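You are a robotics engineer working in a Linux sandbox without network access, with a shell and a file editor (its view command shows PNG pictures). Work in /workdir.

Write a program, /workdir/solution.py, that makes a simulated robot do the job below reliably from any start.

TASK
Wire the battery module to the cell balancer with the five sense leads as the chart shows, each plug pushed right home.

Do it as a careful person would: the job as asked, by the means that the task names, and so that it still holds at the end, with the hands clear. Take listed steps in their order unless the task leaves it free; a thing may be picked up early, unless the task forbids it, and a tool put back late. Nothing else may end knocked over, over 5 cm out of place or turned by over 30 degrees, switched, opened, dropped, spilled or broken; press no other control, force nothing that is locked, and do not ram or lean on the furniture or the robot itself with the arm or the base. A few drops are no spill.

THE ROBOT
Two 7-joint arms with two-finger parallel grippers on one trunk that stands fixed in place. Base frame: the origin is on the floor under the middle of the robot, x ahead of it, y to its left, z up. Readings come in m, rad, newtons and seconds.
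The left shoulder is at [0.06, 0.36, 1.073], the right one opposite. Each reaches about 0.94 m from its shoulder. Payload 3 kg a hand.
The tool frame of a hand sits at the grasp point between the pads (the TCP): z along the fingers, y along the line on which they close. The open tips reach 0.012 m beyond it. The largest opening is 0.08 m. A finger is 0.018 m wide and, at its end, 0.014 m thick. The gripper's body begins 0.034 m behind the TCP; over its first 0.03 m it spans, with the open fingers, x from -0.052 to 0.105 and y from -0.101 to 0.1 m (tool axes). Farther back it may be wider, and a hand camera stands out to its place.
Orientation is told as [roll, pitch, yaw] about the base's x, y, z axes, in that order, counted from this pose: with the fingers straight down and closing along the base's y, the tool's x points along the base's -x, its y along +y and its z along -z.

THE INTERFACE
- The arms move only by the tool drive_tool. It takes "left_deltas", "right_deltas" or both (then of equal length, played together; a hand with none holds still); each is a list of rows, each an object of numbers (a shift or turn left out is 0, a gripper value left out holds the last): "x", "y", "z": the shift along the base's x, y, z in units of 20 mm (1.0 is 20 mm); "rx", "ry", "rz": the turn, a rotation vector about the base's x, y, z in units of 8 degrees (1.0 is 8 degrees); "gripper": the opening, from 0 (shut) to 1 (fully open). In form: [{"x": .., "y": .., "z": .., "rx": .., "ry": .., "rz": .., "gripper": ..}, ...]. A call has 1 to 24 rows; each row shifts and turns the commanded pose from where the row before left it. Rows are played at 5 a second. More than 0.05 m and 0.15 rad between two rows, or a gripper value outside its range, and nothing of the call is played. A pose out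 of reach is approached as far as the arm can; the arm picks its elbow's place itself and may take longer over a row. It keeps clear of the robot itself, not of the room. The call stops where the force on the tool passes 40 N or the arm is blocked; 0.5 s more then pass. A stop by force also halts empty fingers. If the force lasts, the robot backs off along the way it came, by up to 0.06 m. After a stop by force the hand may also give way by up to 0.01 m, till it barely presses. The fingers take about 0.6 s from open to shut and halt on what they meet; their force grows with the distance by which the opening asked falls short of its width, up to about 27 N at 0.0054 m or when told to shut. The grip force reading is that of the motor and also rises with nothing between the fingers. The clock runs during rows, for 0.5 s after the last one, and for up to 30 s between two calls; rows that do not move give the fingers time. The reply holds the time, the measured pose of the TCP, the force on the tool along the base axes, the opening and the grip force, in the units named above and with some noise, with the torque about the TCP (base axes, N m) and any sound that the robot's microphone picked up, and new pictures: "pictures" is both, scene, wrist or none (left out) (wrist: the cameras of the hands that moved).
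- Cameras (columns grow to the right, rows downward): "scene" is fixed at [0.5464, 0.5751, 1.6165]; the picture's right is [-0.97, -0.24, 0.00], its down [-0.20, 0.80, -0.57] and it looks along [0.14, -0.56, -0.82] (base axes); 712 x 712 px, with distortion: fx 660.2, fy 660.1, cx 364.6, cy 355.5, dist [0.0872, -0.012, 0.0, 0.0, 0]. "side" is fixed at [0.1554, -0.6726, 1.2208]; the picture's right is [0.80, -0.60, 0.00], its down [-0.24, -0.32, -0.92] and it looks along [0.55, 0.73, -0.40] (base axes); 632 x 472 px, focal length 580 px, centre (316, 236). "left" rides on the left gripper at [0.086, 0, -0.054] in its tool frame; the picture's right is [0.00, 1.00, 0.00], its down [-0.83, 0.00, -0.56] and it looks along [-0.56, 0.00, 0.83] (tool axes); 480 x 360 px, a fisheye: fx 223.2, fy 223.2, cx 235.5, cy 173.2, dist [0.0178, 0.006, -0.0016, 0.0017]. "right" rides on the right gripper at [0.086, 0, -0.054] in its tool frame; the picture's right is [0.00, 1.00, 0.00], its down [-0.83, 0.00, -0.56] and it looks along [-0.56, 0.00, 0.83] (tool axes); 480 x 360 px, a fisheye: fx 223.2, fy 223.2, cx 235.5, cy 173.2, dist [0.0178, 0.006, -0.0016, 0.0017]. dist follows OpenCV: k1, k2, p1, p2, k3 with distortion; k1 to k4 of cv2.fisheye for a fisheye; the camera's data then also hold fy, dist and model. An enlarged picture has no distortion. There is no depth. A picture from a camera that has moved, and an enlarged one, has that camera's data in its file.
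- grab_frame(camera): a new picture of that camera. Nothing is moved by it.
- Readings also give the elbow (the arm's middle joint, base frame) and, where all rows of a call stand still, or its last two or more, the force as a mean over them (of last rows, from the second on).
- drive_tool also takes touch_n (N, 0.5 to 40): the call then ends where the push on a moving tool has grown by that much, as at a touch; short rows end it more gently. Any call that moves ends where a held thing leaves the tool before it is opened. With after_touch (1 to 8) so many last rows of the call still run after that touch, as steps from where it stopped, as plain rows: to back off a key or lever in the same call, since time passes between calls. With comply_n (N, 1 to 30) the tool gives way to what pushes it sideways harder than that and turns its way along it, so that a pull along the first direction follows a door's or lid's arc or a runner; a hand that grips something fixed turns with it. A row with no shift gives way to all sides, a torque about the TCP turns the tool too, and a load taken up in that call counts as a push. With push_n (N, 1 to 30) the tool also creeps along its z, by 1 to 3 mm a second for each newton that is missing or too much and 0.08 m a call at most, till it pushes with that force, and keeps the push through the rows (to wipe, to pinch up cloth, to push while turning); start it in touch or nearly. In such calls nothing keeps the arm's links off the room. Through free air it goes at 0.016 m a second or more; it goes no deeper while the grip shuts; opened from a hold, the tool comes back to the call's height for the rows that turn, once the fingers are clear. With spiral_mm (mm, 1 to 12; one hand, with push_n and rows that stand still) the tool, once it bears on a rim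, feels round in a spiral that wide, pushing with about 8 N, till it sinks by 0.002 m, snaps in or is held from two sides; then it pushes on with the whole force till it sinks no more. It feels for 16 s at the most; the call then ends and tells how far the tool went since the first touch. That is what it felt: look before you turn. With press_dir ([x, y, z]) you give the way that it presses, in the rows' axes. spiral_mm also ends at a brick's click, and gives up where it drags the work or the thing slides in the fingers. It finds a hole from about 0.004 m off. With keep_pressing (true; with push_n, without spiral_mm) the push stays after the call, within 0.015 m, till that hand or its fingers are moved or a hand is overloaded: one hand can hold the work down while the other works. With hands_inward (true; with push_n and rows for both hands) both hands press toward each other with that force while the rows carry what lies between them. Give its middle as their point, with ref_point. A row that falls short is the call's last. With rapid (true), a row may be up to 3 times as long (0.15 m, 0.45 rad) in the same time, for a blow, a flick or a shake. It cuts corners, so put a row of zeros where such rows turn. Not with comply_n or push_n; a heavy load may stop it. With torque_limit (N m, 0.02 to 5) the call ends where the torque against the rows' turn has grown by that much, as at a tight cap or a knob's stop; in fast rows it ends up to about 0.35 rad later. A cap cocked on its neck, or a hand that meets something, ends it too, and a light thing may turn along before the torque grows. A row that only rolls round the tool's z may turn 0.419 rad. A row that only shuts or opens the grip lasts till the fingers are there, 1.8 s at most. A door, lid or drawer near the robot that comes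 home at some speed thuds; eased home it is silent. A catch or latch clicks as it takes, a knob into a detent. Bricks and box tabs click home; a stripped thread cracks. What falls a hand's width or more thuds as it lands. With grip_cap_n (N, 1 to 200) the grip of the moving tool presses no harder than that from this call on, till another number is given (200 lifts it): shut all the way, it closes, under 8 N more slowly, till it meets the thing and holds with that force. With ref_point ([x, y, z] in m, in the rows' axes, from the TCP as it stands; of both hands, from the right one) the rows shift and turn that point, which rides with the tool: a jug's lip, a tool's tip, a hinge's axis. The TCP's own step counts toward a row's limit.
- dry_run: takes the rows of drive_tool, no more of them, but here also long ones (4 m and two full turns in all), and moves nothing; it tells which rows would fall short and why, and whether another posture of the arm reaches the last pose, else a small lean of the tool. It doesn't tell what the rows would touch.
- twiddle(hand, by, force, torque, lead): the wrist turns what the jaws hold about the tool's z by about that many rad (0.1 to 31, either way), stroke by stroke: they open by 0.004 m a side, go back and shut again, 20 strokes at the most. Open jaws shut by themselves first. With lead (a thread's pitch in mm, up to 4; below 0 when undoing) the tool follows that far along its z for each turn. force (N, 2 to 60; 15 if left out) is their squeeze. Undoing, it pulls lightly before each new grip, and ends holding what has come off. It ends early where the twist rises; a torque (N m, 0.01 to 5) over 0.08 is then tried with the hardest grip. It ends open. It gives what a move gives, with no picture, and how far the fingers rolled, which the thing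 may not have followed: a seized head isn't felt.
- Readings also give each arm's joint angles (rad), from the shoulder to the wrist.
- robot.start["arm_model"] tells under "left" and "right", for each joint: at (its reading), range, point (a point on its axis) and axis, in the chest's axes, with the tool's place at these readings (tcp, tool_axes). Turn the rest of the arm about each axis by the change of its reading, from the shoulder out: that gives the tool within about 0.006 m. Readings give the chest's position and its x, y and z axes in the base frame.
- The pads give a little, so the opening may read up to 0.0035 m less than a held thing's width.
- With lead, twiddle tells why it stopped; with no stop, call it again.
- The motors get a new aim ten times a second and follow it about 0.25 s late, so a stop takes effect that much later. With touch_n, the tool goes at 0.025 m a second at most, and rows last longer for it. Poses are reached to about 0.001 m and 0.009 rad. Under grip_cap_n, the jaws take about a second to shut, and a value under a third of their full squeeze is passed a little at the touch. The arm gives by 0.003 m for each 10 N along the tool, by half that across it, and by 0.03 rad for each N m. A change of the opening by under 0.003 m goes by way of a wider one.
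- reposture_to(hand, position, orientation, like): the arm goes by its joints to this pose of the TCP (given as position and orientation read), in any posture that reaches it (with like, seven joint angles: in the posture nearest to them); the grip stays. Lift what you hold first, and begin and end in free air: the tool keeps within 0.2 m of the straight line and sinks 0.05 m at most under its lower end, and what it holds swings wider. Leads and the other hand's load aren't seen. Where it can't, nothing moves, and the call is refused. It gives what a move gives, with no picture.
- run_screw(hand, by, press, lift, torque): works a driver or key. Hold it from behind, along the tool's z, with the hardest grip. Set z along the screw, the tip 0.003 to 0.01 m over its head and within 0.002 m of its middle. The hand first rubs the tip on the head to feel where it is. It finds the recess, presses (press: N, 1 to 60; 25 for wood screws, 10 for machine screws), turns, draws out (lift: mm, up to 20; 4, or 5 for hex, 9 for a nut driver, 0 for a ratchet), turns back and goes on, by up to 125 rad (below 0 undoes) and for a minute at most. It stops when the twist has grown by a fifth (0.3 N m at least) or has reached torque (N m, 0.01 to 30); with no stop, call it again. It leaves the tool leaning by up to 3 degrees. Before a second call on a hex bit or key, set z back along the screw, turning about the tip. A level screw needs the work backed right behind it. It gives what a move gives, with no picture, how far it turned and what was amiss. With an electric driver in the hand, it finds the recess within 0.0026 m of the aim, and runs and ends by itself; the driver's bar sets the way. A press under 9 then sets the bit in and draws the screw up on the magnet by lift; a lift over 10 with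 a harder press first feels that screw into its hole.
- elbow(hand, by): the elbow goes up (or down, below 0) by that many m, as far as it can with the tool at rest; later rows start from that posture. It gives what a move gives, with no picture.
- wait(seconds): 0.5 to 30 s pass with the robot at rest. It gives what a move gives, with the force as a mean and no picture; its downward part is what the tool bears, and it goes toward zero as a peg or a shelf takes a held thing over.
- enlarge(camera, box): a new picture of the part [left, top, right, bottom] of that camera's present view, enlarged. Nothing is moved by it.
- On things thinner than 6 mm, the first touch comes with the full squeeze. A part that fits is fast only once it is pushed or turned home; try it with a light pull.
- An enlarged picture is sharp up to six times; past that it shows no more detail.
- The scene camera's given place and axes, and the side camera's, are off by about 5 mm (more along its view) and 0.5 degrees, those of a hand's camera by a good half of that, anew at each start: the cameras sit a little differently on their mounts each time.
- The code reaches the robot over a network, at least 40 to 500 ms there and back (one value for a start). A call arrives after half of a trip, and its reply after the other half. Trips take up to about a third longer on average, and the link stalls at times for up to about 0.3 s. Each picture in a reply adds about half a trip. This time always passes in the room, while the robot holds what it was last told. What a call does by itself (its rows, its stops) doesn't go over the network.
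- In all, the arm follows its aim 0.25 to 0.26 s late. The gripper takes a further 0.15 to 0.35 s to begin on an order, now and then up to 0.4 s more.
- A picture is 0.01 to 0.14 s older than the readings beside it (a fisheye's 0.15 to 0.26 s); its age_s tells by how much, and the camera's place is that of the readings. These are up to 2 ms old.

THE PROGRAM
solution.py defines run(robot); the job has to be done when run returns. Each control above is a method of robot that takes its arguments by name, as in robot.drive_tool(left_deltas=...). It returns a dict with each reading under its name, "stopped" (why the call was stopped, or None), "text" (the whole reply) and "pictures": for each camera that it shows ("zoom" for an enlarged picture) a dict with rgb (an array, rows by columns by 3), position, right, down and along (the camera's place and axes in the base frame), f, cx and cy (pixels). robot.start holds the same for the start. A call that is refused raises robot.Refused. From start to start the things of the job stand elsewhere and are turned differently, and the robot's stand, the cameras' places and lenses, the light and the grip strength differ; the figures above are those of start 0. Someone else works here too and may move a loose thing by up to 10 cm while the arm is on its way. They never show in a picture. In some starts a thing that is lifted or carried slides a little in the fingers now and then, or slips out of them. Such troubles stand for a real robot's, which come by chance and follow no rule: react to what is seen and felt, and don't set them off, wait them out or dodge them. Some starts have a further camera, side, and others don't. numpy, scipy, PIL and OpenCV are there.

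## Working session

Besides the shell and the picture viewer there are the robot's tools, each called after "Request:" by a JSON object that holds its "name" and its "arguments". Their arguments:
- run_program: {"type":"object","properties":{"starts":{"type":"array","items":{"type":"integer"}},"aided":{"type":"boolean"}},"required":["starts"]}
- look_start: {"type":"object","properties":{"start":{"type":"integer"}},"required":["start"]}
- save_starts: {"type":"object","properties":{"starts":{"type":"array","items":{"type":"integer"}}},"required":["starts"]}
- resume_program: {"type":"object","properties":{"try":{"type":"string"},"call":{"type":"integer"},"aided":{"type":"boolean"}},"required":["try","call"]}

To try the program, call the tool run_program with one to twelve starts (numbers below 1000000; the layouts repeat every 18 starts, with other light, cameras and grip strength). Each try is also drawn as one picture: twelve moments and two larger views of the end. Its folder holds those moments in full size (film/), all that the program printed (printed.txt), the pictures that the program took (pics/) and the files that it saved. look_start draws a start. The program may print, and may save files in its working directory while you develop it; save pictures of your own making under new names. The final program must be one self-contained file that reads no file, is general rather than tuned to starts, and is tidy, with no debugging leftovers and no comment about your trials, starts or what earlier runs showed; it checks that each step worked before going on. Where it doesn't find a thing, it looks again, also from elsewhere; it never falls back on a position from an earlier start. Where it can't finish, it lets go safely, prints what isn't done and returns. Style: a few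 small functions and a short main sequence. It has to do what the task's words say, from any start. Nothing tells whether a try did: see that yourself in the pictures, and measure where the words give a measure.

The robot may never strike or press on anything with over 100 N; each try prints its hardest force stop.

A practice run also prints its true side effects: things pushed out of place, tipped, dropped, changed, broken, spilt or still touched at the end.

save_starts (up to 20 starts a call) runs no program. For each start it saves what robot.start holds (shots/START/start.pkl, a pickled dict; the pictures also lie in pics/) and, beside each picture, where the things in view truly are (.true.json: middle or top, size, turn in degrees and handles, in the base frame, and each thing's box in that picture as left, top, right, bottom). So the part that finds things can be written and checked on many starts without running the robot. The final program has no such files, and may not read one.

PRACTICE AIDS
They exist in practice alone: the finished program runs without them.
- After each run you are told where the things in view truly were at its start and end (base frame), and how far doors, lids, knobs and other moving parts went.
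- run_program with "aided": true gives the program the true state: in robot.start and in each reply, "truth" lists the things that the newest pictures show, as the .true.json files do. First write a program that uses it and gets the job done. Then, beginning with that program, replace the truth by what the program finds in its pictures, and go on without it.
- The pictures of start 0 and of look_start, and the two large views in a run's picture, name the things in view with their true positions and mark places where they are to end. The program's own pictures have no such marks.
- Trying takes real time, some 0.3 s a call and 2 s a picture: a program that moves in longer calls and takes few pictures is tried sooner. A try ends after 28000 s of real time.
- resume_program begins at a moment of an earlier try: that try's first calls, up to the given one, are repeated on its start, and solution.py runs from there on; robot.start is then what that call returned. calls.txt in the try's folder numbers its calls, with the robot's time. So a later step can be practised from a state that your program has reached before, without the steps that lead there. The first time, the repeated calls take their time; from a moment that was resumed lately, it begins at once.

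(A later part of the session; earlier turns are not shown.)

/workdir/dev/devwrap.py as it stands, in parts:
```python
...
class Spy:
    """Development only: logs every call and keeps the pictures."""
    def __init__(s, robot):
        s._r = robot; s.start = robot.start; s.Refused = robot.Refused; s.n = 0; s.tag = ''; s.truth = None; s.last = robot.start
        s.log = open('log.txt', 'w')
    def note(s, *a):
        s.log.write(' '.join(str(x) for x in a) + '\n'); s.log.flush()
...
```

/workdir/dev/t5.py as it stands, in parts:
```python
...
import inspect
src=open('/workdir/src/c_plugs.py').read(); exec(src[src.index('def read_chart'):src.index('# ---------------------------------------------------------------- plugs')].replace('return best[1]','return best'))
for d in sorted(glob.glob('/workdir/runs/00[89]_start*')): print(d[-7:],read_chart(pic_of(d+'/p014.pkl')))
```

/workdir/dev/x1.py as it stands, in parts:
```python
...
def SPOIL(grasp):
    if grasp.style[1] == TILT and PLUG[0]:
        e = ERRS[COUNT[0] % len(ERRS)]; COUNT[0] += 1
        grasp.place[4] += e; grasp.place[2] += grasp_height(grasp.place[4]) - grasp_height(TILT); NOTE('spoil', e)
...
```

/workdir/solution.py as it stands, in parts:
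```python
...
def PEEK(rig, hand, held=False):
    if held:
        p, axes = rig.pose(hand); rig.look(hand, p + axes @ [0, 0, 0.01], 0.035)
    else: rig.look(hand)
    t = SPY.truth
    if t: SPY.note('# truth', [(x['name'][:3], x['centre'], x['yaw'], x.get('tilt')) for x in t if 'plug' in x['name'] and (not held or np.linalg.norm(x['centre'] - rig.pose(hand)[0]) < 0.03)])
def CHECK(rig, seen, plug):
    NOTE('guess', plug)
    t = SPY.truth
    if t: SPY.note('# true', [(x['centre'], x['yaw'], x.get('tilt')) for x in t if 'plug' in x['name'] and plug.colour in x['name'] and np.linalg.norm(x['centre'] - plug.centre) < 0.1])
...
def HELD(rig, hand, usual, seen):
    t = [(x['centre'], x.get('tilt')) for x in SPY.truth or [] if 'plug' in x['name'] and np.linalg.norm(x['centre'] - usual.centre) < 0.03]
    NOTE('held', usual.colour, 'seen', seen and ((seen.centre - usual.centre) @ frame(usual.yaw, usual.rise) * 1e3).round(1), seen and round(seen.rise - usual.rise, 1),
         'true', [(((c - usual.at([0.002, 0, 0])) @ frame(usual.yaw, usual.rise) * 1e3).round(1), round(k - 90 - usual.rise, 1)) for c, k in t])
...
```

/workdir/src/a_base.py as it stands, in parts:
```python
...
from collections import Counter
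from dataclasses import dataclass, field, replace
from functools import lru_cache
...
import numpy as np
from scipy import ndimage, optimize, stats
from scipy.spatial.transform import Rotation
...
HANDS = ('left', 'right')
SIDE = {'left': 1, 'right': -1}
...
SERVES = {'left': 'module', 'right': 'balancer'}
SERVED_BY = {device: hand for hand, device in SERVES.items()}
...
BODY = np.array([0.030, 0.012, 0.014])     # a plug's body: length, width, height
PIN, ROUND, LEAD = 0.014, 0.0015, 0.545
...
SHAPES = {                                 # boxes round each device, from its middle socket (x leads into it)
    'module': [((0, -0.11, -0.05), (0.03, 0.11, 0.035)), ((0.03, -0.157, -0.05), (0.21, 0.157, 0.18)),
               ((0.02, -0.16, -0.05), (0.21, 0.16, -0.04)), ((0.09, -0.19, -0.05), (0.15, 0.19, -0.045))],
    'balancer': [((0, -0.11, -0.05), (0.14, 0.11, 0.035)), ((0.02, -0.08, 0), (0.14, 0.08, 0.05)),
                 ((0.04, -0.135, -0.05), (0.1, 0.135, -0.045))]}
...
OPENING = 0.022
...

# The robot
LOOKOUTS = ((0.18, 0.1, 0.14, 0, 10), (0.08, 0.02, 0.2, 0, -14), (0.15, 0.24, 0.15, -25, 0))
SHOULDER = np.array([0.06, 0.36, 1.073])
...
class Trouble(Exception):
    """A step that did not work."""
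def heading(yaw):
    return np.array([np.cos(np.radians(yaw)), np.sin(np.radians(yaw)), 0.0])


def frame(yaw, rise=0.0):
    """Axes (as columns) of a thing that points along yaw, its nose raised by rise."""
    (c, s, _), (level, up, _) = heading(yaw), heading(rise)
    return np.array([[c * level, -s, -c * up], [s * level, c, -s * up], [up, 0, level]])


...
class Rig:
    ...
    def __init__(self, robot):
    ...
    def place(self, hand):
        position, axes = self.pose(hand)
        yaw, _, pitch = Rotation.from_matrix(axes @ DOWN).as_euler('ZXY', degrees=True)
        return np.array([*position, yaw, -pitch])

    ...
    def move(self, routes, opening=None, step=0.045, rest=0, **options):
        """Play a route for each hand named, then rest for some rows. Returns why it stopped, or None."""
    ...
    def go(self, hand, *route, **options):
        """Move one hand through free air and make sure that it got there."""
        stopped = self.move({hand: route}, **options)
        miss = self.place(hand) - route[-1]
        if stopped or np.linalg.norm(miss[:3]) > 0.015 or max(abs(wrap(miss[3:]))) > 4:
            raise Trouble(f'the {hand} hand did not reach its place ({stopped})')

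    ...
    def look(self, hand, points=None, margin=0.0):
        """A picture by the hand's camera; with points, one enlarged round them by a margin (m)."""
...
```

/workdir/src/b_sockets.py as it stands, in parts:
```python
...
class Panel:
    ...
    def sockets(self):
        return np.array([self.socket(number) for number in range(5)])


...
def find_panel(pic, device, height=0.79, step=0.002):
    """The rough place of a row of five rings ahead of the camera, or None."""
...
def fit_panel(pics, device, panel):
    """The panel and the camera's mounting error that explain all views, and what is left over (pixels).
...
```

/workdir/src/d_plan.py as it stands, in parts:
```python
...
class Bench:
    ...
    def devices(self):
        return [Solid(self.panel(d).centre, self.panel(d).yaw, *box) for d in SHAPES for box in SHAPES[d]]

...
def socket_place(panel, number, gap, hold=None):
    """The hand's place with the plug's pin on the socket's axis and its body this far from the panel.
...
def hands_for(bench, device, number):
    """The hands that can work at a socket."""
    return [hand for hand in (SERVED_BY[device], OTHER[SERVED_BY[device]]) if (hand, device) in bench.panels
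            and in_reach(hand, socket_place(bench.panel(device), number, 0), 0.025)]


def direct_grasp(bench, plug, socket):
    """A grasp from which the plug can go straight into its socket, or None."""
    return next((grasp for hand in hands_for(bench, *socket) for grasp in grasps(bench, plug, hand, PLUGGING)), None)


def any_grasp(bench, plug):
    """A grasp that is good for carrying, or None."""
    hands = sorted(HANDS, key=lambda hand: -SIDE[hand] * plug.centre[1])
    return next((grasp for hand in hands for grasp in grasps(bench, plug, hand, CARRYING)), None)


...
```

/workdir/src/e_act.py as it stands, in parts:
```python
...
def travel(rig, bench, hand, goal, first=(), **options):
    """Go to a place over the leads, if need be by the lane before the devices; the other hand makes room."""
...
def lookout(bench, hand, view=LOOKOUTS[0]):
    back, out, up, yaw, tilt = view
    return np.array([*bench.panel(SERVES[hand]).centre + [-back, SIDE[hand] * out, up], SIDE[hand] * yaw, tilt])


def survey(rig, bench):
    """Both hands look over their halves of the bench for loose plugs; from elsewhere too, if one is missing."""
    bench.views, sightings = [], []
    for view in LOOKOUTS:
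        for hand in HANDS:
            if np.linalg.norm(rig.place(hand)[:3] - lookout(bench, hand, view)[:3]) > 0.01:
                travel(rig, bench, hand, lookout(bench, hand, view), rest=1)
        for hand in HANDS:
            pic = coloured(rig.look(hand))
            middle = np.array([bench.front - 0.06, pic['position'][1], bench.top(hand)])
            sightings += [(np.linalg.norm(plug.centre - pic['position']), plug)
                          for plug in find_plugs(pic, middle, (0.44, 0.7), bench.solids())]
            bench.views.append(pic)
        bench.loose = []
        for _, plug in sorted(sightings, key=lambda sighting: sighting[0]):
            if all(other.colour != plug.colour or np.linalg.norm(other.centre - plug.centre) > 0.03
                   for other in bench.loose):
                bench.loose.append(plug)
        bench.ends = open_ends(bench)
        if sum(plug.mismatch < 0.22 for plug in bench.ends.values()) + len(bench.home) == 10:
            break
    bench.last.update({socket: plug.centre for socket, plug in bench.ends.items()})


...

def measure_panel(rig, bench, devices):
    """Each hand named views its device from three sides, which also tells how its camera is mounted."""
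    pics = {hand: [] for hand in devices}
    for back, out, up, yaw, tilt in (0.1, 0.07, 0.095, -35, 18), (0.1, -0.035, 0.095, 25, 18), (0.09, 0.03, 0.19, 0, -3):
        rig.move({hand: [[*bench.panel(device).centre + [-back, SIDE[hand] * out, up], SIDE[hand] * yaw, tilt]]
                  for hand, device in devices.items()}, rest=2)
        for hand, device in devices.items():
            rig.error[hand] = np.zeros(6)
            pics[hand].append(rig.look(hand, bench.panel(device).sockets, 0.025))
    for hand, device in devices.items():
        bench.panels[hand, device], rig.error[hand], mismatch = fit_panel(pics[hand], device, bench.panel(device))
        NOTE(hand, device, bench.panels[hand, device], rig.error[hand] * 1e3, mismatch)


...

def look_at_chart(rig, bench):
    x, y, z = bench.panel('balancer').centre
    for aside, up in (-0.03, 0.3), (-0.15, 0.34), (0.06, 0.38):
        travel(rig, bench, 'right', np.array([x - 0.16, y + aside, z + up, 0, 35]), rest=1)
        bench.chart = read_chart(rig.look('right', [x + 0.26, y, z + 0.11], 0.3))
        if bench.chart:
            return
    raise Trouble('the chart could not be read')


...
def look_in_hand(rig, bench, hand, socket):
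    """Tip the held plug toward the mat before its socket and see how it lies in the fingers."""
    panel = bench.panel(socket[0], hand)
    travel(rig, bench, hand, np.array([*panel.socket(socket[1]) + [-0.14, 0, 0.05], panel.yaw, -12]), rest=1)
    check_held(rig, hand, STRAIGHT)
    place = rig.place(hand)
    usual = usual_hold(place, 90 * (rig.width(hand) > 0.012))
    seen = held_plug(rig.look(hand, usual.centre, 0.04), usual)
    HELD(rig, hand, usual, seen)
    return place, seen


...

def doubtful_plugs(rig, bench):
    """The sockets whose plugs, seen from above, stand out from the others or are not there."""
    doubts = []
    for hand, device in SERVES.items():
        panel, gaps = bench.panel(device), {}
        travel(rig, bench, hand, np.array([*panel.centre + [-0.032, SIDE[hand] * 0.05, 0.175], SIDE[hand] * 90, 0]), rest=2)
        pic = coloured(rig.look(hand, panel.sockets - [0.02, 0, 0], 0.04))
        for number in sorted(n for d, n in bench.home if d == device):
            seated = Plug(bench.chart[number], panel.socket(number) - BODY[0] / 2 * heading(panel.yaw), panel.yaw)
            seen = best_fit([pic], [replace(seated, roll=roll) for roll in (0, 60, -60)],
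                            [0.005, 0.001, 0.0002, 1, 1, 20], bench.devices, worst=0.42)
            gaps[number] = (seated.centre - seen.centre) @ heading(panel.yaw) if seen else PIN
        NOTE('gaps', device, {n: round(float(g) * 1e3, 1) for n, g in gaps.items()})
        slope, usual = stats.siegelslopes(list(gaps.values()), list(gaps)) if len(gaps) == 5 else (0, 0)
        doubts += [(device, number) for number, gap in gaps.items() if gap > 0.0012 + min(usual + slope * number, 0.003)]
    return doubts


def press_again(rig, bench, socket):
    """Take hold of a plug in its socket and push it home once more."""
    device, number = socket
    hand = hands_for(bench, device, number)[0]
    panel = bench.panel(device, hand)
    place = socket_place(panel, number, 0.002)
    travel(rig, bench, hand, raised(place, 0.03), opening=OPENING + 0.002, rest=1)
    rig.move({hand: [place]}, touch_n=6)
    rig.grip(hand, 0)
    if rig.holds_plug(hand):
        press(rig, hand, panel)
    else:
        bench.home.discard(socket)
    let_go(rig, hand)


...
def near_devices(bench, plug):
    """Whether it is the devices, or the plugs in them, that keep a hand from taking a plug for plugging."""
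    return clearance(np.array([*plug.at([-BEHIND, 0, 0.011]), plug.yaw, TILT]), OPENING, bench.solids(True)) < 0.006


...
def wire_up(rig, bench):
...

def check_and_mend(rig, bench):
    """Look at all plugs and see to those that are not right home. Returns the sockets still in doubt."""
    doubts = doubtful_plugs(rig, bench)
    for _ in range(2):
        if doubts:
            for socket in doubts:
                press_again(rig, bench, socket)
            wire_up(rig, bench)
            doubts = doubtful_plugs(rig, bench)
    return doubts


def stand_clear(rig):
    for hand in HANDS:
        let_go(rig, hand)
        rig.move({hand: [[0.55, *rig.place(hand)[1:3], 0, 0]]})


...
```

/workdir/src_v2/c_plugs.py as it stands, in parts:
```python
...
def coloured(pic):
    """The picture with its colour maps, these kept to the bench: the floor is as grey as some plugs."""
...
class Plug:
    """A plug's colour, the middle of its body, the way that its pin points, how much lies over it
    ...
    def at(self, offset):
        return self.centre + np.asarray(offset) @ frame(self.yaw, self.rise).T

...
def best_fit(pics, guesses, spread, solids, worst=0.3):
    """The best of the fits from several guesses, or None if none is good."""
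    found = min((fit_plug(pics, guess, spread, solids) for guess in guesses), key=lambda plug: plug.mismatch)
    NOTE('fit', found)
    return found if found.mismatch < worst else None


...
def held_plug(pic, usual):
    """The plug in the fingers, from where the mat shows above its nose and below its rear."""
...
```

```bash
cd /workdir && python3 - <<'EOF'
import re
for p in ('src/c_plugs.py','src/e_act.py'):
    s=open(p).read()
    s='\n'.join(l for l in s.split('\n') if not re.match(r'\s*(NOTE|CHECK|SPOIL|HELD|PEEK)\(',l) and "'steps'" not in l)
    open(p,'w').write(s)
p='src/e_act.py'; s=open(p).read()
a=s.index('def measure_panel'); b=s.index('def look_at_chart')
s=s[:a]+'''def measure_panels(rig, bench, devices):
    """Each hand named views its device from three sides, which also tells how its camera is mounted.
    Returns whether the views agree."""
    pics, mismatches = {hand: [] for hand in devices}, []
    for back, out, up, yaw, tilt in PANEL_VIEWS:
        rig.move({hand: [[*bench.panel(device).centre + [-back, SIDE[hand] * out, up], SIDE[hand] * yaw, tilt]]
                  for hand, device in devices.items()}, rest=2)
        for hand, device in devices.items():
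            rig.error[hand] = np.zeros(6)
            pics[hand].append(rig.look(hand, bench.panel(device).sockets, 0.025))
    for hand, device in devices.items():
        bench.panels[hand, device], rig.error[hand], mismatch = fit_panel(pics[hand], device, bench.panel(device))
        mismatches.append(mismatch)
    return max(mismatches) < 0.3


def locate_devices(rig, bench):
    """Find and measure both rows of sockets. Where the right hand falls short, the left one helps out."""
    for x, y in (0.59, 0.12), (0.55, 0.25), (0.55, -0.02):
        rig.move({hand: [[x, y + SIDE[hand] * 0.2, 0.93, 0, 10]] for hand in HANDS}, rest=1, opening=OPENING)
        bench.panels = {(hand, device): find_panel(rig.look(hand), device) for hand, device in SERVES.items()}
        if not all(bench.panels.values()) or not measure_panels(rig, bench, SERVES):
            continue
        if 'right' in hands_for(bench, 'balancer', 0):
            return
        rig.go('right', lookout(bench, 'right') - [0, 0.2, 0, 0, 0])
        if measure_panels(rig, bench, {'left': 'balancer'}):
            return
    raise Trouble('the sockets were not found')


'''+s[b:]
a=s.index('def doubtful_plugs'); b=s.index('def press_again')
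s=s[:a]+'''def gaps(rig, bench, device):
    """How much farther than the others each plug of a device stands out, as seen from straight above."""
    hand, panel, found = SERVED_BY[device], bench.panel(device), {}
    travel(rig, bench, hand, np.array([*panel.centre + [-0.032, 0, 0.175], SIDE[hand] * 90, 0]), rest=2)
    pic = coloured(rig.look(hand, panel.sockets - [0.02, 0, 0], 0.04))
    for number in (n for d, n in bench.home if d == device):
        seated = Plug(bench.chart[number], panel.socket(number) - BODY[0] / 2 * heading(panel.yaw), panel.yaw)
        seen = best_fit([pic], [replace(seated, roll=roll) for roll in (0, 60, -60)],
                        [0.005, 0.001, 0.0002, 1, 1, 20], bench.devices, worst=0.42)
        found[device, number] = (seated.centre - seen.centre) @ heading(panel.yaw) if seen else PIN
    usual = min(np.percentile(list(found.values()) or [0], 30), 0.003)
    return {socket: gap - usual for socket, gap in found.items()}


def doubtful_plugs(rig, bench, limit):
    return sorted(socket for device in SHAPES for socket, gap in gaps(rig, bench, device).items() if gap > limit)


'''+s[b:]
a=s.index('def check_and_mend'); b=s.index('def stand_clear')
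s=s[:a]+'''def check_and_mend(rig, bench):
    """Look at all plugs and see to those that may not be right home. Returns the sockets still in doubt."""
    doubts = doubtful_plugs(rig, bench, 0.0007)
    for _ in range(2):
        if doubts:
            for socket in doubts:
                press_again(rig, bench, socket)
            wire_up(rig, bench)
            doubts = doubtful_plugs(rig, bench, 0.0013)
    return doubts


'''+s[b:]
s=s.replace('''    seen = held_plug(rig.look(hand, usual.centre, 0.04), usual)
    return place, seen
''','''    return place, held_plug(rig.look(hand, usual.centre, 0.04), usual)
''')
open(p,'w').write(s)
p='src/a_base.py'; s=open(p).read()
s=s.replace("from scipy import ndimage, optimize, stats","from scipy import ndimage, optimize")
s=s.replace('''# The robot
LOOKOUTS =''','''# The robot. A view is a hand's place from a middle socket: back, outward, up, yaw outward, tilt.
PANEL_VIEWS = ((0.1, 0.07, 0.095, -35, 18), (0.1, -0.035, 0.095, 25, 18), (0.09, 0.03, 0.19, 0, -3))
LOOKOUTS =''')
open(p,'w').write(s)
EOF
cat > dev/tail.py <<'EOF'
np.set_printoptions(precision=4, suppress=True, linewidth=200)
_run = run
def NOTE(*a): SPY.note('#', *(f'{x.colour}{(x.centre*1e3).round(1)} y{x.yaw:.1f} p{x.rise:.1f} r{x.roll:.0f} c{x.cover:.2f} m{x.mismatch:.2f}' if isinstance(x, Plug) else x for x in a))
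def after(name):
    def deco(hook):
        f = globals()[name]
        def g(*a, **k):
            r = f(*a, **k); hook(r, *a, **k); return r
        globals()[name] = g
    return deco
@after('best_fit')
def _(r, *a, **k): NOTE('fit', r)
@after('pin_down')
def _(r, pics, plug, *a):
    NOTE('guess', plug)
    if SPY.truth: SPY.note('# true', [(x['centre'], x['yaw'], x.get('tilt')) for x in SPY.truth if 'plug' in x['name'] and plug.colour in x['name'] and np.linalg.norm(x['centre'] - plug.centre) < 0.1])
@after('held_plug')
def _(seen, pic, usual):
    t = [(x['centre'], x.get('tilt')) for x in SPY.truth or [] if 'plug' in x['name'] and np.linalg.norm(x['centre'] - usual.centre) < 0.03]
    NOTE('held seen', ((seen.centre - usual.centre) @ frame(usual.yaw, usual.rise) * 1e3).round(1), round(seen.rise - usual.rise, 1),
         'true', [(((c - usual.at([0.002, 0, 0])) @ frame(usual.yaw, usual.rise) * 1e3).round(1), round(k - 90 - usual.rise, 1)) for c, k in t])
@after('measure_panels')
def _(r, rig, bench, devices):
    for hand, device in devices.items(): NOTE(hand, device, bench.panels[hand, device], rig.error[hand] * 1e3, int(r))
@after('haul_route')
def _(r, *a): NOTE('haul', *r)
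@after('insert')
def _(r, rig, hand, panel, number, hold): NOTE('depth', (rig.place(hand) - socket_place(panel, number, 0, hold)) * [1e3, 1e3, 1e3, 1, 1], r)
@after('gaps')
def _(r, *a): NOTE('gaps', {s[0][0] + str(s[1]): round(float(g) * 1e3, 1) for s, g in sorted(r.items())})
@after('press_again')
def _(r, rig, bench, socket): NOTE('PRESSED', socket, socket in bench.home); SPY.count['press'] += 1
@after('next_step')
def _(r, bench):
    out = []
    for s, p in bench.ends.items():
        d = direct_grasp(bench, p, s)
        out.append(f'{s[0][0]}{s[1]}({1e3 * (bench.front - p.centre[0]):.0f},{1e3 * (p.centre[1] - bench.panel(s[0]).socket(s[1])[1]):.0f},{p.yaw:.0f}){d.style[0] if d else "c" if any_grasp(bench, p) else "X"}{"h" * (not d and bool(near_devices(bench, p)))}{"" if p.cover < 0.02 else f"/{p.cover:.2f}"}')
    NOTE('ends', *out)
    if r: NOTE('STEP', r[1], r[0].__name__, r[2].hand, r[2].style); SPY.count[r[0].__name__] += 1
def _init(self, *a): Exception.__init__(self, *a); NOTE('TROUBLE', *a); SPY.count['trouble'] += 1
Trouble.__init__ = _init
def run(robot):
    global SPY
    SPY = Spy(robot)
    _run(SPY)
    print(dict(SPY.count))
EOF
sed -i 's/s.log = open/s.count = Counter(); s.log = open/' dev/devwrap.py; ./mk.sh; grep -n 'NOTE\|CHECK' src/*.py; sed -n '/^def wire_up/,$p' src/e_act.py; sed -n '/^def insert/,/^def gaps/p' src/e_act.py
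```

```text
def wire_up(rig, bench):
    while len(bench.home) < 10 and sum(bench.tries.values()) < 40:
        survey(rig, bench)
        step = next_step(bench)
        if step is None:
            return
        action, socket, grasp = step
        bench.tries[action, socket] += 1
        try:
            action(rig, bench, socket, grasp)
        except Trouble as trouble:
            bench.failed[bench.chart[socket[1]], grasp.hand, grasp.style] += 1
            put_down(rig, bench, grasp.hand)


def check_and_mend(rig, bench):
    """Look at all plugs and see to those that may not be right home. Returns the sockets still in doubt."""
    doubts = doubtful_plugs(rig, bench, 0.0007)
    for _ in range(2):
        if doubts:
            for socket in doubts:
                press_again(rig, bench, socket)
            wire_up(rig, bench)
            doubts = doubtful_plugs(rig, bench, 0.0013)
    return doubts


def stand_clear(rig):
    for hand in HANDS:
        let_go(rig, hand)
        rig.move({hand: [[0.55, *rig.place(hand)[1:3], 0, 0]]})


def run(robot):
    rig, bench, doubts = Rig(robot), Bench(), []
    try:
        locate_devices(rig, bench)
        look_at_chart(rig, bench)
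        wire_up(rig, bench)
        doubts = check_and_mend(rig, bench)
    except (Trouble, robot.Refused) as trouble:
        print('Stopped:', trouble)
    stand_clear(rig)
    undone = [LABEL[device] + str(number) for device, number in product(SHAPES, range(5))
              if (device, number) not in bench.home or (device, number) in doubts]
    print('Not plugged right home: ' + ', '.join(undone) if undone else 'All five leads are plugged in.')
def insert(rig, hand, panel, number, hold):
    """Feel the pin into its socket and push it home; if it binds, let it straighten in a slack grip."""
    rig.go(hand, raised(socket_place(panel, number, 0.04, hold), 0.03), socket_place(panel, number, 0.028, hold), rest=1)
    check_held(rig, hand)
    rig.heard.clear()
    home = press(rig, hand, panel, spiral_mm=5)
    gap = (socket_place(panel, number, 0, hold) - rig.place(hand))[:3] @ heading(panel.yaw)
    if not home and gap < 0.009:
        rig.grip(hand, 0, grip_cap_n=3)
        rig.move({hand: [socket_place(panel, number, gap - 0.001)]})
        rig.grip(hand, 0, grip_cap_n=200)
        home = press(rig, hand, panel, spiral_mm=2) or press(rig, hand, panel)
    if not home:
        rig.go(hand, rig.place(hand) - [*0.03 * heading(panel.yaw), 0, 0])
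    return home


def plug_in(rig, bench, socket, grasp):
    hand, (device, number) = grasp.hand, socket
    grasp = pick(rig, bench, socket, grasp, PLUGGING)
    for _ in range(2):
        if insert(rig, hand, bench.panel(device, hand), number, look_in_hand(rig, bench, hand, socket)):
            bench.home.add(socket)
            return let_go(rig, hand)
    lay_down(rig, bench, hand, free_spot(bench, socket, grasp, far_end(bench, socket)))
    raise Trouble('the plug did not go home')


def gaps(rig, bench, device):
```

```bash
cd /workdir && python3 - <<'EOF'
p='src/e_act.py'; s=open(p).read()
s=s.replace('''                travel(rig, bench, hand, lookout(bench, hand, view), rest=1)
''','''                with suppress(Trouble):
                    travel(rig, bench, hand, lookout(bench, hand, view), rest=1)
''')
open(p,'w').write(s)
p='src/a_base.py'; s=open(p).read()
s=s.replace("from dataclasses import","from contextlib import suppress\nfrom dataclasses import")
open(p,'w').write(s)
EOF
./mk.sh
```

```text
(no output)
```

Request:
{"name": "run_program", "arguments": {"starts": [90,91,93,95,97,99,100,101,103,105,112,110], "aided": true}}

```text
start 90: the program ran to its end; ended at 659 s after 309 calls; force stops 0; side effects: none; picture: runs/017_start90/film.png
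truly, at the start (base frame, m): black sense lead middle [0.662, 0.113, 0.743]; black plug middle [0.657, 0.384, 0.747], turned -178.0 degrees; black plug middle [0.722, -0.145, 0.752], turned -148.0 degrees; white sense lead middle [0.569, -0.017, 0.742]; white plug middle [0.562, 0.255, 0.747], turned -179.0 degrees; white plug middle [0.575, -0.289, 0.747], turned -179.0 degrees; yellow sense lead middle [0.726, 0.069, 0.742]; yellow plug middle [0.731, 0.341, 0.747], turned 179.0 degrees; yellow plug middle [0.72, -0.203, 0.747], turned 179.0 degrees; blue sense lead middle [0.663, -0.123, 0.742]; blue plug middle [0.625, 0.146, 0.747], turned -172.0 degrees; blue plug middle [0.701, -0.392, 0.747], turned -172.0 degrees; red sense lead middle [0.674, -0.02, 0.743]; red plug middle [0.693, 0.249, 0.747], turned 175.0 degrees; red plug middle [0.646, -0.288, 0.747], turned 175.0 degrees
truly, at the end (base frame, m): black sense lead middle [0.654, 0.088, 0.759]; black plug middle [0.76, 0.255, 0.79], turned 90.0 degrees; black plug middle [0.76, -0.045, 0.79], turned -91.0 degrees; white sense lead middle [0.637, 0.06, 0.76]; white plug middle [0.76, 0.215, 0.79], turned 90.0 degrees; white plug middle [0.76, -0.085, 0.79], turned -90.0 degrees; yellow sense lead middle [0.641, 0.039, 0.76]; yellow plug middle [0.76, 0.175, 0.79], turned 90.0 degrees; yellow plug middle [0.76, -0.125, 0.79], turned -90.0 degrees; blue sense lead middle [0.655, -0.041, 0.757]; blue plug middle [0.76, 0.135, 0.79], turned 90.0 degrees; blue plug middle [0.76, -0.165, 0.79], turned -90.0 degrees; red sense lead middle [0.658, -0.027, 0.759]; red plug middle [0.76, 0.095, 0.79], turned 90.0 degrees; red plug middle [0.76, -0.205, 0.79], turned -90.0 degrees
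Not plugged right home: IN 0
{'shift': 4, 'plug_in': 10, 'press': 2}

start 91: the program ran to its end; ended at 1206 s after 537 calls; force stops 1, the hardest at 40 N; side effects: none; picture: runs/017_start91/film.png
truly, at the start (base frame, m): black sense lead middle [0.713, 0.302, 0.742]; black plug middle [0.771, 0.567, 0.747], turned 168.0 degrees; black plug middle [0.655, 0.036, 0.747], turned 168.0 degrees; white sense lead middle [0.592, 0.32, 0.742]; white plug middle [0.593, 0.588, 0.747], turned -180.0 degrees; white plug middle [0.592, 0.061, 0.747], turned 155.0 degrees; yellow sense lead middle [0.757, 0.173, 0.742]; yellow plug middle [0.716, 0.441, 0.747], turned -164.0 degrees; yellow plug middle [0.776, -0.099, 0.747], turned -176.0 degrees; blue sense lead middle [0.568, 0.229, 0.743]; blue plug middle [0.613, 0.493, 0.747], turned 175.0 degrees; blue plug middle [0.566, -0.035, 0.747], turned 180.0 degrees; red sense lead middle [0.703, 0.057, 0.743]; red plug middle [0.708, 0.329, 0.747], turned -179.0 degrees; red plug middle [0.677, -0.213, 0.747], turned 173.0 degrees
truly, at the end (base frame, m): black sense lead middle [0.683, 0.257, 0.758]; black plug middle [0.76, 0.455, 0.79], turned 90.0 degrees; black plug middle [0.76, 0.154, 0.79], turned -89.0 degrees; white sense lead middle [0.638, 0.267, 0.759]; white plug middle [0.76, 0.415, 0.79], turned 90.0 degrees; white plug middle [0.76, 0.115, 0.79], turned -90.0 degrees; yellow sense lead middle [0.63, 0.233, 0.753]; yellow plug middle [0.76, 0.375, 0.79], turned 90.0 degrees; yellow plug middle [0.731, 0.129, 0.747], turned -83.0 degrees; blue sense lead middle [0.656, 0.143, 0.766]; blue plug middle [0.76, 0.335, 0.79], turned 90.0 degrees; blue plug middle [0.76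, 0.035, 0.79], turned -90.0 degrees; red sense lead middle [0.643, 0.128, 0.76]; red plug middle [0.76, 0.295, 0.79], turned 90.0 degrees; red plug middle [0.76, -0.005, 0.79], turned -90.0 degrees
Stopped: the right hand did not reach its place (None)
Not plugged right home: IN 2
{'shift': 12, 'plug_in': 11, 'trouble': 7, 'press': 2}

start 93: the program ran to its end; ended at 511 s after 278 calls; force stops 0; side effects: none; picture: runs/017_start93/film.png
truly, at the start (base frame, m): black sense lead middle [0.662, 0.159, 0.743]; black plug middle [0.684, 0.427, 0.747], turned 174.0 degrees; black plug middle [0.638, -0.109, 0.747], turned 176.0 degrees; white sense lead middle [0.615, 0.253, 0.742]; white plug middle [0.637, 0.524, 0.747], turned 175.0 degrees; white plug middle [0.592, -0.018, 0.747], turned 175.0 degrees; yellow sense lead middle [0.754, 0.091, 0.742]; yellow plug middle [0.74, 0.363, 0.747], turned -177.0 degrees; yellow plug middle [0.769, -0.18, 0.747], turned -177.0 degrees; blue sense lead middle [0.628, 0.084, 0.743]; blue plug middle [0.639, 0.355, 0.747], turned 178.0 degrees; blue plug middle [0.618, -0.186, 0.747], turned 172.0 degrees; red sense lead middle [0.633, -0.008, 0.742]; red plug middle [0.69, 0.257, 0.747], turned 170.0 degrees; red plug middle [0.576, -0.274, 0.747], turned 168.0 degrees
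truly, at the end (base frame, m): black sense lead middle [0.647, 0.176, 0.763]; black plug middle [0.76, 0.355, 0.79], turned 90.0 degrees; black plug middle [0.76, 0.055, 0.79], turned -90.0 degrees; white sense lead middle [0.639, 0.174, 0.76]; white plug middle [0.76, 0.315, 0.79], turned 90.0 degrees; white plug middle [0.76, 0.015, 0.79], turned 79.0 degrees; yellow sense lead middle [0.655, 0.094, 0.758]; yellow plug middle [0.76, 0.275, 0.79], turned 90.0 degrees; yellow plug middle [0.76, -0.025, 0.79], turned -90.0 degrees; blue sense lead middle [0.641, 0.087, 0.759]; blue plug middle [0.76, 0.235, 0.79], turned 90.0 degrees; blue plug middle [0.76, -0.065, 0.79], turned -90.0 degrees; red sense lead middle [0.652, 0.023, 0.759]; red plug middle [0.76, 0.195, 0.79], turned 90.0 degrees; red plug middle [0.76, -0.105, 0.79], turned -90.0 degrees
Not plugged right home: IN 0
{'shift': 2, 'haul': 1, 'plug_in': 10, 'press': 2}

start 95: the program ran to its end; ended at 693 s after 379 calls; force stops 0; side effects: none; picture: runs/017_start95/film.png
truly, at the start (base frame, m): black sense lead middle [0.748, 0.225, 0.742]; black plug middle [0.753, 0.496, 0.747], turned 179.0 degrees; black plug middle [0.744, -0.047, 0.747], turned 179.0 degrees; white sense lead middle [0.652, 0.192, 0.742]; white plug middle [0.663, 0.464, 0.747], turned 177.0 degrees; white plug middle [0.657, -0.079, 0.747], turned -176.0 degrees; yellow sense lead middle [0.732, 0.143, 0.743]; yellow plug middle [0.74, 0.414, 0.747], turned 179.0 degrees; yellow plug middle [0.725, -0.129, 0.747], turned -174.0 degrees; blue sense lead middle [0.63, -0.004, 0.742]; blue plug middle [0.612, 0.267, 0.747], turned -176.0 degrees; blue plug middle [0.649, -0.275, 0.747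], turned -176.0 degrees; red sense lead middle [0.729, -0.049, 0.742]; red plug middle [0.68, 0.218, 0.747], turned -169.0 degrees; red plug middle [0.78, -0.315, 0.747], turned -169.0 degrees
truly, at the end (base frame, m): black sense lead middle [0.687, 0.131, 0.759]; black plug middle [0.76, 0.304, 0.79], turned 91.0 degrees; black plug middle [0.76, 0.005, 0.79], turned -90.0 degrees; white sense lead middle [0.648, 0.138, 0.756]; white plug middle [0.76, 0.265, 0.79], turned 90.0 degrees; white plug middle [0.76, -0.035, 0.79], turned -91.0 degrees; yellow sense lead middle [0.654, 0.11, 0.76]; yellow plug middle [0.76, 0.225, 0.79], turned 90.0 degrees; yellow plug middle [0.76, -0.075, 0.79], turned -92.0 degrees; blue sense lead middle [0.643, 0.016, 0.759]; blue plug middle [0.76, 0.185, 0.79], turned 90.0 degrees; blue plug middle [0.76, -0.115, 0.79], turned -90.0 degrees; red sense lead middle [0.655, -0.034, 0.759]; red plug middle [0.76, 0.145, 0.79], turned 90.0 degrees; red plug middle [0.76, -0.155, 0.79], turned -90.0 degrees
Not plugged right home: IN 0
{'shift': 8, 'haul': 1, 'plug_in': 10, 'trouble': 3, 'press': 2}

start 97: the program ran to its end; ended at 589 s after 325 calls; force stops 0; side effects: none; picture: runs/017_start97/film.png
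truly, at the start (base frame, m): black sense lead middle [0.658, 0.273, 0.742]; black plug middle [0.656, 0.545, 0.747], turned -180.0 degrees; black plug middle [0.66, 0.001, 0.747], turned -180.0 degrees; white sense lead middle [0.581, 0.275, 0.742]; white plug middle [0.577, 0.547, 0.747], turned -179.0 degrees; white plug middle [0.585, 0.003, 0.747], turned -175.0 degrees; yellow sense lead middle [0.742, 0.27, 0.743]; yellow plug middle [0.777, 0.537, 0.747], turned 160.0 degrees; yellow plug middle [0.714, 0.0, 0.747], turned 173.0 degrees; blue sense lead middle [0.605, 0.153, 0.742]; blue plug middle [0.619, 0.425, 0.747], turned 177.0 degrees; blue plug middle [0.587, -0.118, 0.747], turned 175.0 degrees; red sense lead middle [0.713, 0.152, 0.742]; red plug middle [0.697, 0.424, 0.747], turned -177.0 degrees; red plug middle [0.729, -0.119, 0.747], turned -177.0 degrees; wiring chart middle [1.059, 0.015, 0.902], turned -69.0 degrees
truly, at the end (base frame, m): black sense lead middle [0.659, 0.273, 0.762]; black plug middle [0.76, 0.455, 0.79], turned 90.0 degrees; black plug middle [0.76, 0.155, 0.79], turned 83.0 degrees; white sense lead middle [0.639, 0.27, 0.76]; white plug middle [0.76, 0.415, 0.79], turned 90.0 degrees; white plug middle [0.76, 0.115, 0.79], turned -90.0 degrees; yellow sense lead middle [0.644, 0.236, 0.757]; yellow plug middle [0.76, 0.375, 0.79], turned 90.0 degrees; yellow plug middle [0.76, 0.075, 0.79], turned -90.0 degrees; blue sense lead middle [0.646, 0.188, 0.758]; blue plug middle [0.76, 0.335, 0.79], turned 90.0 degrees; blue plug middle [0.76, 0.035, 0.79], turned -91.0 degrees; red sense lead middle [0.648, 0.161, 0.759]; red plug middle [0.76, 0.295, 0.79], turned 90.0 degrees; red plug middle [0.76, -0.005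, 0.79], turned -90.0 degrees
Not plugged right home: IN 0
{'shift': 2, 'haul': 1, 'plug_in': 11, 'trouble': 1, 'press': 2}

start 99: the program ran to its end; ended at 617 s after 312 calls; force stops 0; side effects: none; picture: runs/017_start99/film.png
truly, at the start (base frame, m): black sense lead middle [0.64, 0.174, 0.742]; black plug middle [0.642, 0.444, 0.747], turned 179.0 degrees; black plug middle [0.634, -0.096, 0.747], turned -175.0 degrees; white sense lead middle [0.603, 0.213, 0.742]; white plug middle [0.607, 0.485, 0.747], turned 179.0 degrees; white plug middle [0.599, -0.059, 0.747], turned 179.0 degrees; yellow sense lead middle [0.716, 0.207, 0.743]; yellow plug middle [0.708, 0.479, 0.747], turned -178.0 degrees; yellow plug middle [0.722, -0.065, 0.747], turned -179.0 degrees; blue sense lead middle [0.639, 0.028, 0.743]; blue plug middle [0.623, 0.293, 0.747], turned 166.0 degrees; blue plug middle [0.66, -0.242, 0.747], turned -176.0 degrees; red sense lead middle [0.712, 0.05, 0.742]; red plug middle [0.677, 0.32, 0.747], turned -173.0 degrees; red plug middle [0.747, -0.219, 0.747], turned -173.0 degrees
truly, at the end (base frame, m): black sense lead middle [0.646, 0.183, 0.757]; black plug middle [0.76, 0.355, 0.79], turned 90.0 degrees; black plug middle [0.76, 0.055, 0.79], turned -90.0 degrees; white sense lead middle [0.638, 0.171, 0.759]; white plug middle [0.76, 0.315, 0.79], turned 90.0 degrees; white plug middle [0.76, 0.015, 0.79], turned -90.0 degrees; yellow sense lead middle [0.642, 0.148, 0.762]; yellow plug middle [0.76, 0.275, 0.79], turned 90.0 degrees; yellow plug middle [0.76, -0.025, 0.79], turned -143.0 degrees; blue sense lead middle [0.643, 0.066, 0.759]; blue plug middle [0.76, 0.235, 0.79], turned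 90.0 degrees; blue plug middle [0.76, -0.065, 0.79], turned -89.0 degrees; red sense lead middle [0.683, 0.061, 0.775]; red plug middle [0.76, 0.195, 0.79], turned 90.0 degrees; red plug middle [0.76, -0.105, 0.79], turned -91.0 degrees
Not plugged right home: IN 0
{'shift': 4, 'plug_in': 11, 'trouble': 1, 'press': 2}

start 100: the program ran to its end; ended at 1010 s after 495 calls; force stops 3, the hardest at 57 N; side effects: none; picture: runs/017_start100/film.png
truly, at the start (base frame, m): black sense lead middle [0.667, 0.211, 0.742]; black plug middle [0.661, 0.483, 0.747], turned -179.0 degrees; black plug middle [0.672, -0.061, 0.747], turned -179.0 degrees; white sense lead middle [0.598, 0.189, 0.742]; white plug middle [0.621, 0.46, 0.747], turned 175.0 degrees; white plug middle [0.574, -0.082, 0.747], turned 175.0 degrees; yellow sense lead middle [0.732, 0.183, 0.742]; yellow plug middle [0.741, 0.452, 0.747], turned -178.0 degrees; yellow plug middle [0.726, -0.087, 0.747], turned 178.0 degrees; blue sense lead middle [0.625, 0.105, 0.742]; blue plug middle [0.632, 0.377, 0.747], turned 178.0 degrees; blue plug middle [0.618, -0.167, 0.747], turned 178.0 degrees; red sense lead middle [0.704, -0.024, 0.743]; red plug middle [0.751, 0.234, 0.747], turned 153.0 degrees; red plug middle [0.691, -0.292, 0.747], turned 174.0 degrees
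truly, at the end (base frame, m): black sense lead middle [0.665, 0.224, 0.759]; black plug middle [0.76, 0.355, 0.79], turned 90.0 degrees; black plug middle [0.76, 0.055, 0.79], turned -91.0 degrees; white sense lead middle [0.694, 0.148, 0.782]; white plug middle [0.76, 0.314, 0.79], turned 91.0 degrees; white plug middle [0.76, 0.015, 0.79], turned 146.0 degrees; yellow sense lead middle [0.648, 0.132, 0.756]; yellow plug middle [0.76, 0.275, 0.79], turned 74.0 degrees; yellow plug middle [0.76, -0.025, 0.79], turned -87.0 degrees; blue sense lead middle [0.639, 0.089, 0.759]; blue plug middle [0.76, 0.235, 0.79], turned 90.0 degrees; blue plug middle [0.76, -0.065, 0.79], turned -90.0 degrees; red sense lead middle [0.667, 0.061, 0.763]; red plug middle [0.76, 0.195, 0.79], turned 90.0 degrees; red plug middle [0.76, -0.105, 0.79], turned -86.0 degrees
Not plugged right home: IN 0
{'shift': 5, 'haul': 1, 'plug_in': 17, 'trouble': 8, 'press': 4}

start 101: the program ran to its end; ended at 574 s after 255 calls; force stops 0; side effects: none; picture: runs/017_start101/film.png
truly, at the start (base frame, m): black sense lead middle [0.659, 0.222, 0.742]; black plug middle [0.666, 0.494, 0.747], turned 179.0 degrees; black plug middle [0.649, -0.049, 0.747], turned 176.0 degrees; white sense lead middle [0.593, 0.163, 0.742]; white plug middle [0.619, 0.432, 0.747], turned 175.0 degrees; white plug middle [0.57, -0.107, 0.747], turned 176.0 degrees; yellow sense lead middle [0.747, 0.089, 0.742]; yellow plug middle [0.738, 0.361, 0.747], turned -178.0 degrees; yellow plug middle [0.757, -0.183, 0.747], turned -178.0 degrees; blue sense lead middle [0.588, 0.018, 0.743]; blue plug middle [0.568, 0.281, 0.747], turned 165.0 degrees; blue plug middle [0.612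, -0.25, 0.747], turned -173.0 degrees; red sense lead middle [0.674, 0.121, 0.742]; red plug middle [0.694, 0.393, 0.747], turned 175.0 degrees; red plug middle [0.65, -0.149, 0.747], turned 167.0 degrees; wiring chart middle [1.011, -0.186, 0.902], turned -93.0 degrees
truly, at the end (base frame, m): black sense lead middle [0.645, 0.2, 0.757]; black plug middle [0.76, 0.355, 0.79], turned 90.0 degrees; black plug middle [0.76, 0.055, 0.79], turned -90.0 degrees; white sense lead middle [0.637, 0.165, 0.761]; white plug middle [0.76, 0.314, 0.79], turned 91.0 degrees; white plug middle [0.76, 0.015, 0.79], turned -90.0 degrees; yellow sense lead middle [0.645, 0.102, 0.762]; yellow plug middle [0.76, 0.275, 0.79], turned -90.0 degrees; yellow plug middle [0.76, -0.025, 0.79], turned -90.0 degrees; blue sense lead middle [0.638, 0.079, 0.762]; blue plug middle [0.76, 0.235, 0.79], turned 90.0 degrees; blue plug middle [0.76, -0.065, 0.79], turned -90.0 degrees; red sense lead middle [0.659, 0.08, 0.759]; red plug middle [0.76, 0.195, 0.79], turned 90.0 degrees; red plug middle [0.76, -0.105, 0.79], turned -92.0 degrees
All five leads are plugged in.
{'shift': 1, 'haul': 1, 'plug_in': 10}

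start 103: the program ran to its end; ended at 624 s after 338 calls; force stops 0; side effects: none; picture: runs/017_start103/film.png
truly, at the start (base frame, m): black sense lead middle [0.674, 0.227, 0.742]; black plug middle [0.689, 0.499, 0.747], turned 177.0 degrees; black plug middle [0.659, -0.045, 0.747], turned 177.0 degrees; white sense lead middle [0.605, 0.235, 0.742]; white plug middle [0.606, 0.507, 0.747], turned 180.0 degrees; white plug middle [0.603, -0.037, 0.747], turned 180.0 degrees; yellow sense lead middle [0.76, 0.225, 0.742]; yellow plug middle [0.771, 0.497, 0.747], turned 178.0 degrees; yellow plug middle [0.75, -0.046, 0.747], turned 177.0 degrees; blue sense lead middle [0.746, 0.01, 0.743]; blue plug middle [0.734, 0.281, 0.747], turned -169.0 degrees; blue plug middle [0.757, -0.262, 0.747], turned -177.0 degrees; red sense lead middle [0.736, 0.145, 0.742]; red plug middle [0.754, 0.416, 0.747], turned 178.0 degrees; red plug middle [0.713, -0.126, 0.747], turned 176.0 degrees
truly, at the end (base frame, m): black sense lead middle [0.669, 0.176, 0.756]; black plug middle [0.76, 0.355, 0.79], turned 90.0 degrees; black plug middle [0.76, 0.055, 0.79], turned -90.0 degrees; white sense lead middle [0.643, 0.146, 0.759]; white plug middle [0.76, 0.315, 0.79], turned 90.0 degrees; white plug middle [0.76, 0.015, 0.79], turned -90.0 degrees; yellow sense lead middle [0.646, 0.146, 0.76]; yellow plug middle [0.76, 0.275, 0.79], turned 90.0 degrees; yellow plug middle [0.76, -0.025, 0.79], turned 90.0 degrees; blue sense lead middle [0.643, 0.075, 0.761]; blue plug middle [0.76, 0.235, 0.79], turned 112.0 degrees; blue plug middle [0.76, -0.065, 0.79], turned 156.0 degrees; red sense lead middle [0.657, 0.082, 0.759]; red plug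 middle [0.76, 0.195, 0.79], turned 90.0 degrees; red plug middle [0.76, -0.105, 0.79], turned -90.0 degrees
Not plugged right home: IN 0
{'shift': 3, 'haul': 2, 'plug_in': 10, 'press': 2}

start 105: the program ran to its end; ended at 822 s after 396 calls; force stops 0; side effects: none; picture: runs/017_start105/film.png
truly, at the start (base frame, m): black sense lead middle [0.76, 0.233, 0.742]; black plug middle [0.782, 0.504, 0.747], turned 174.0 degrees; black plug middle [0.741, -0.038, 0.747], turned 176.0 degrees; white sense lead middle [0.575, 0.092, 0.742]; white plug middle [0.564, 0.364, 0.747], turned -178.0 degrees; white plug middle [0.587, -0.179, 0.747], turned -178.0 degrees; yellow sense lead middle [0.723, 0.114, 0.742]; yellow plug middle [0.727, 0.386, 0.747], turned 179.0 degrees; yellow plug middle [0.719, -0.158, 0.747], turned 179.0 degrees; blue sense lead middle [0.639, 0.175, 0.742]; blue plug middle [0.605, 0.444, 0.747], turned -173.0 degrees; blue plug middle [0.672, -0.095, 0.747], turned -173.0 degrees; red sense lead middle [0.7, 0.04, 0.742]; red plug middle [0.699, 0.312, 0.747], turned -180.0 degrees; red plug middle [0.702, -0.232, 0.747], turned -180.0 degrees
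truly, at the end (base frame, m): black sense lead middle [0.649, 0.207, 0.76]; black plug middle [0.76, 0.355, 0.79], turned 86.0 degrees; black plug middle [0.76, 0.055, 0.79], turned -95.0 degrees; white sense lead middle [0.642, 0.174, 0.759]; white plug middle [0.76, 0.315, 0.79], turned 90.0 degrees; white plug middle [0.76, 0.015, 0.79], turned -90.0 degrees; yellow sense lead middle [0.653, 0.099, 0.762]; yellow plug middle [0.76, 0.275, 0.79], turned 90.0 degrees; yellow plug middle [0.76, -0.025, 0.79], turned -90.0 degrees; blue sense lead middle [0.653, 0.119, 0.759]; blue plug middle [0.76, 0.235, 0.79], turned 90.0 degrees; blue plug middle [0.76, -0.065, 0.79], turned -69.0 degrees; red sense lead middle [0.656, 0.03, 0.757]; red plug middle [0.76, 0.195, 0.79], turned 90.0 degrees; red plug middle [0.76, -0.105, 0.79], turned -90.0 degrees
Not plugged right home: IN 0
{'shift': 3, 'haul': 1, 'plug_in': 12, 'trouble': 2, 'press': 3}

start 112: the program ran to its end; ended at 772 s after 439 calls; force stops 1, the hardest at 40 N; side effects: none; picture: runs/017_start112/film.png
truly, at the start (base frame, m): black sense lead middle [0.76, 0.265, 0.742]; black plug middle [0.772, 0.537, 0.747], turned 177.0 degrees; black plug middle [0.747, -0.006, 0.747], turned 177.0 degrees; white sense lead middle [0.628, 0.211, 0.742]; white plug middle [0.622, 0.483, 0.747], turned -179.0 degrees; white plug middle [0.635, -0.061, 0.747], turned -179.0 degrees; yellow sense lead middle [0.723, 0.188, 0.742]; yellow plug middle [0.726, 0.458, 0.747], turned -179.0 degrees; yellow plug middle [0.722, -0.082, 0.747], turned 176.0 degrees; blue sense lead middle [0.704, 0.001, 0.744]; blue plug middle [0.746, 0.266, 0.747], turned -178.0 degrees; blue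 plug middle [0.655, -0.265, 0.747], turned 171.0 degrees; red sense lead middle [0.696, 0.032, 0.742]; red plug middle [0.699, 0.3, 0.747], turned -178.0 degrees; red plug middle [0.701, -0.236, 0.747], turned 179.0 degrees
truly, at the end (base frame, m): black sense lead middle [0.637, 0.211, 0.762]; black plug middle [0.76, 0.355, 0.79], turned -60.0 degrees; black plug middle [0.76, 0.055, 0.79], turned -177.0 degrees; white sense lead middle [0.645, 0.148, 0.76]; white plug middle [0.76, 0.314, 0.79], turned 91.0 degrees; white plug middle [0.76, 0.015, 0.79], turned -90.0 degrees; yellow sense lead middle [0.65, 0.143, 0.755]; yellow plug middle [0.76, 0.275, 0.79], turned 90.0 degrees; yellow plug middle [0.76, -0.025, 0.79], turned -90.0 degrees; blue sense lead middle [0.642, 0.068, 0.758]; blue plug middle [0.76, 0.235, 0.79], turned 90.0 degrees; blue plug middle [0.76, -0.065, 0.79], turned -90.0 degrees; red sense lead middle [0.643, 0.042, 0.756]; red plug middle [0.76, 0.195, 0.79], turned 90.0 degrees; red plug middle [0.76, -0.105, 0.79], turned -90.0 degrees
Not plugged right home: IN 0
{'shift': 6, 'haul': 1, 'plug_in': 11, 'trouble': 2, 'press': 2}

start 110: the program ran to its end; ended at 541 s after 293 calls; force stops 0; side effects: none; picture: runs/017_start110/film.png
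truly, at the start (base frame, m): black sense lead middle [0.643, 0.287, 0.742]; black plug middle [0.626, 0.555, 0.747], turned 175.0 degrees; black plug middle [0.666, 0.017, 0.747], turned -176.0 degrees; white sense lead middle [0.65, 0.328, 0.743]; white plug middle [0.681, 0.597, 0.747], turned 170.0 degrees; white plug middle [0.593, 0.064, 0.749], turned 162.0 degrees; yellow sense lead middle [0.741, 0.315, 0.742]; yellow plug middle [0.77, 0.585, 0.747], turned 174.0 degrees; yellow plug middle [0.712, 0.045, 0.747], turned 174.0 degrees; blue sense lead middle [0.592, 0.229, 0.742]; blue plug middle [0.597, 0.5, 0.747], turned -179.0 degrees; blue plug middle [0.601, -0.041, 0.747], turned 176.0 degrees; red sense lead middle [0.697, 0.216, 0.742]; red plug middle [0.708, 0.487, 0.747], turned 178.0 degrees; red plug middle [0.686, -0.056, 0.747], turned 178.0 degrees
truly, at the end (base frame, m): black sense lead middle [0.647, 0.282, 0.759]; black plug middle [0.76, 0.455, 0.79], turned 90.0 degrees; black plug middle [0.759, 0.155, 0.79], turned -89.0 degrees; white sense lead middle [0.646, 0.291, 0.759]; white plug middle [0.76, 0.415, 0.79], turned 90.0 degrees; white plug middle [0.76, 0.115, 0.79], turned -90.0 degrees; yellow sense lead middle [0.648, 0.251, 0.763]; yellow plug middle [0.76, 0.375, 0.79], turned 90.0 degrees; yellow plug middle [0.76, 0.075, 0.79], turned -89.0 degrees; blue sense lead middle [0.638, 0.192, 0.761]; blue plug middle [0.76, 0.335, 0.79], turned 90.0 degrees; blue plug middle [0.76, 0.035, 0.79], turned -90.0 degrees; red sense lead middle [0.657, 0.175, 0.759]; red plug middle [0.76, 0.295, 0.79], turned 90.0 degrees; red plug middle [0.76, -0.005, 0.79], turned -90.0 degrees
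Stopped: the right hand did not reach its place (None)
All five leads are plugged in.
{'shift': 4, 'plug_in': 10, 'trouble': 1}
```

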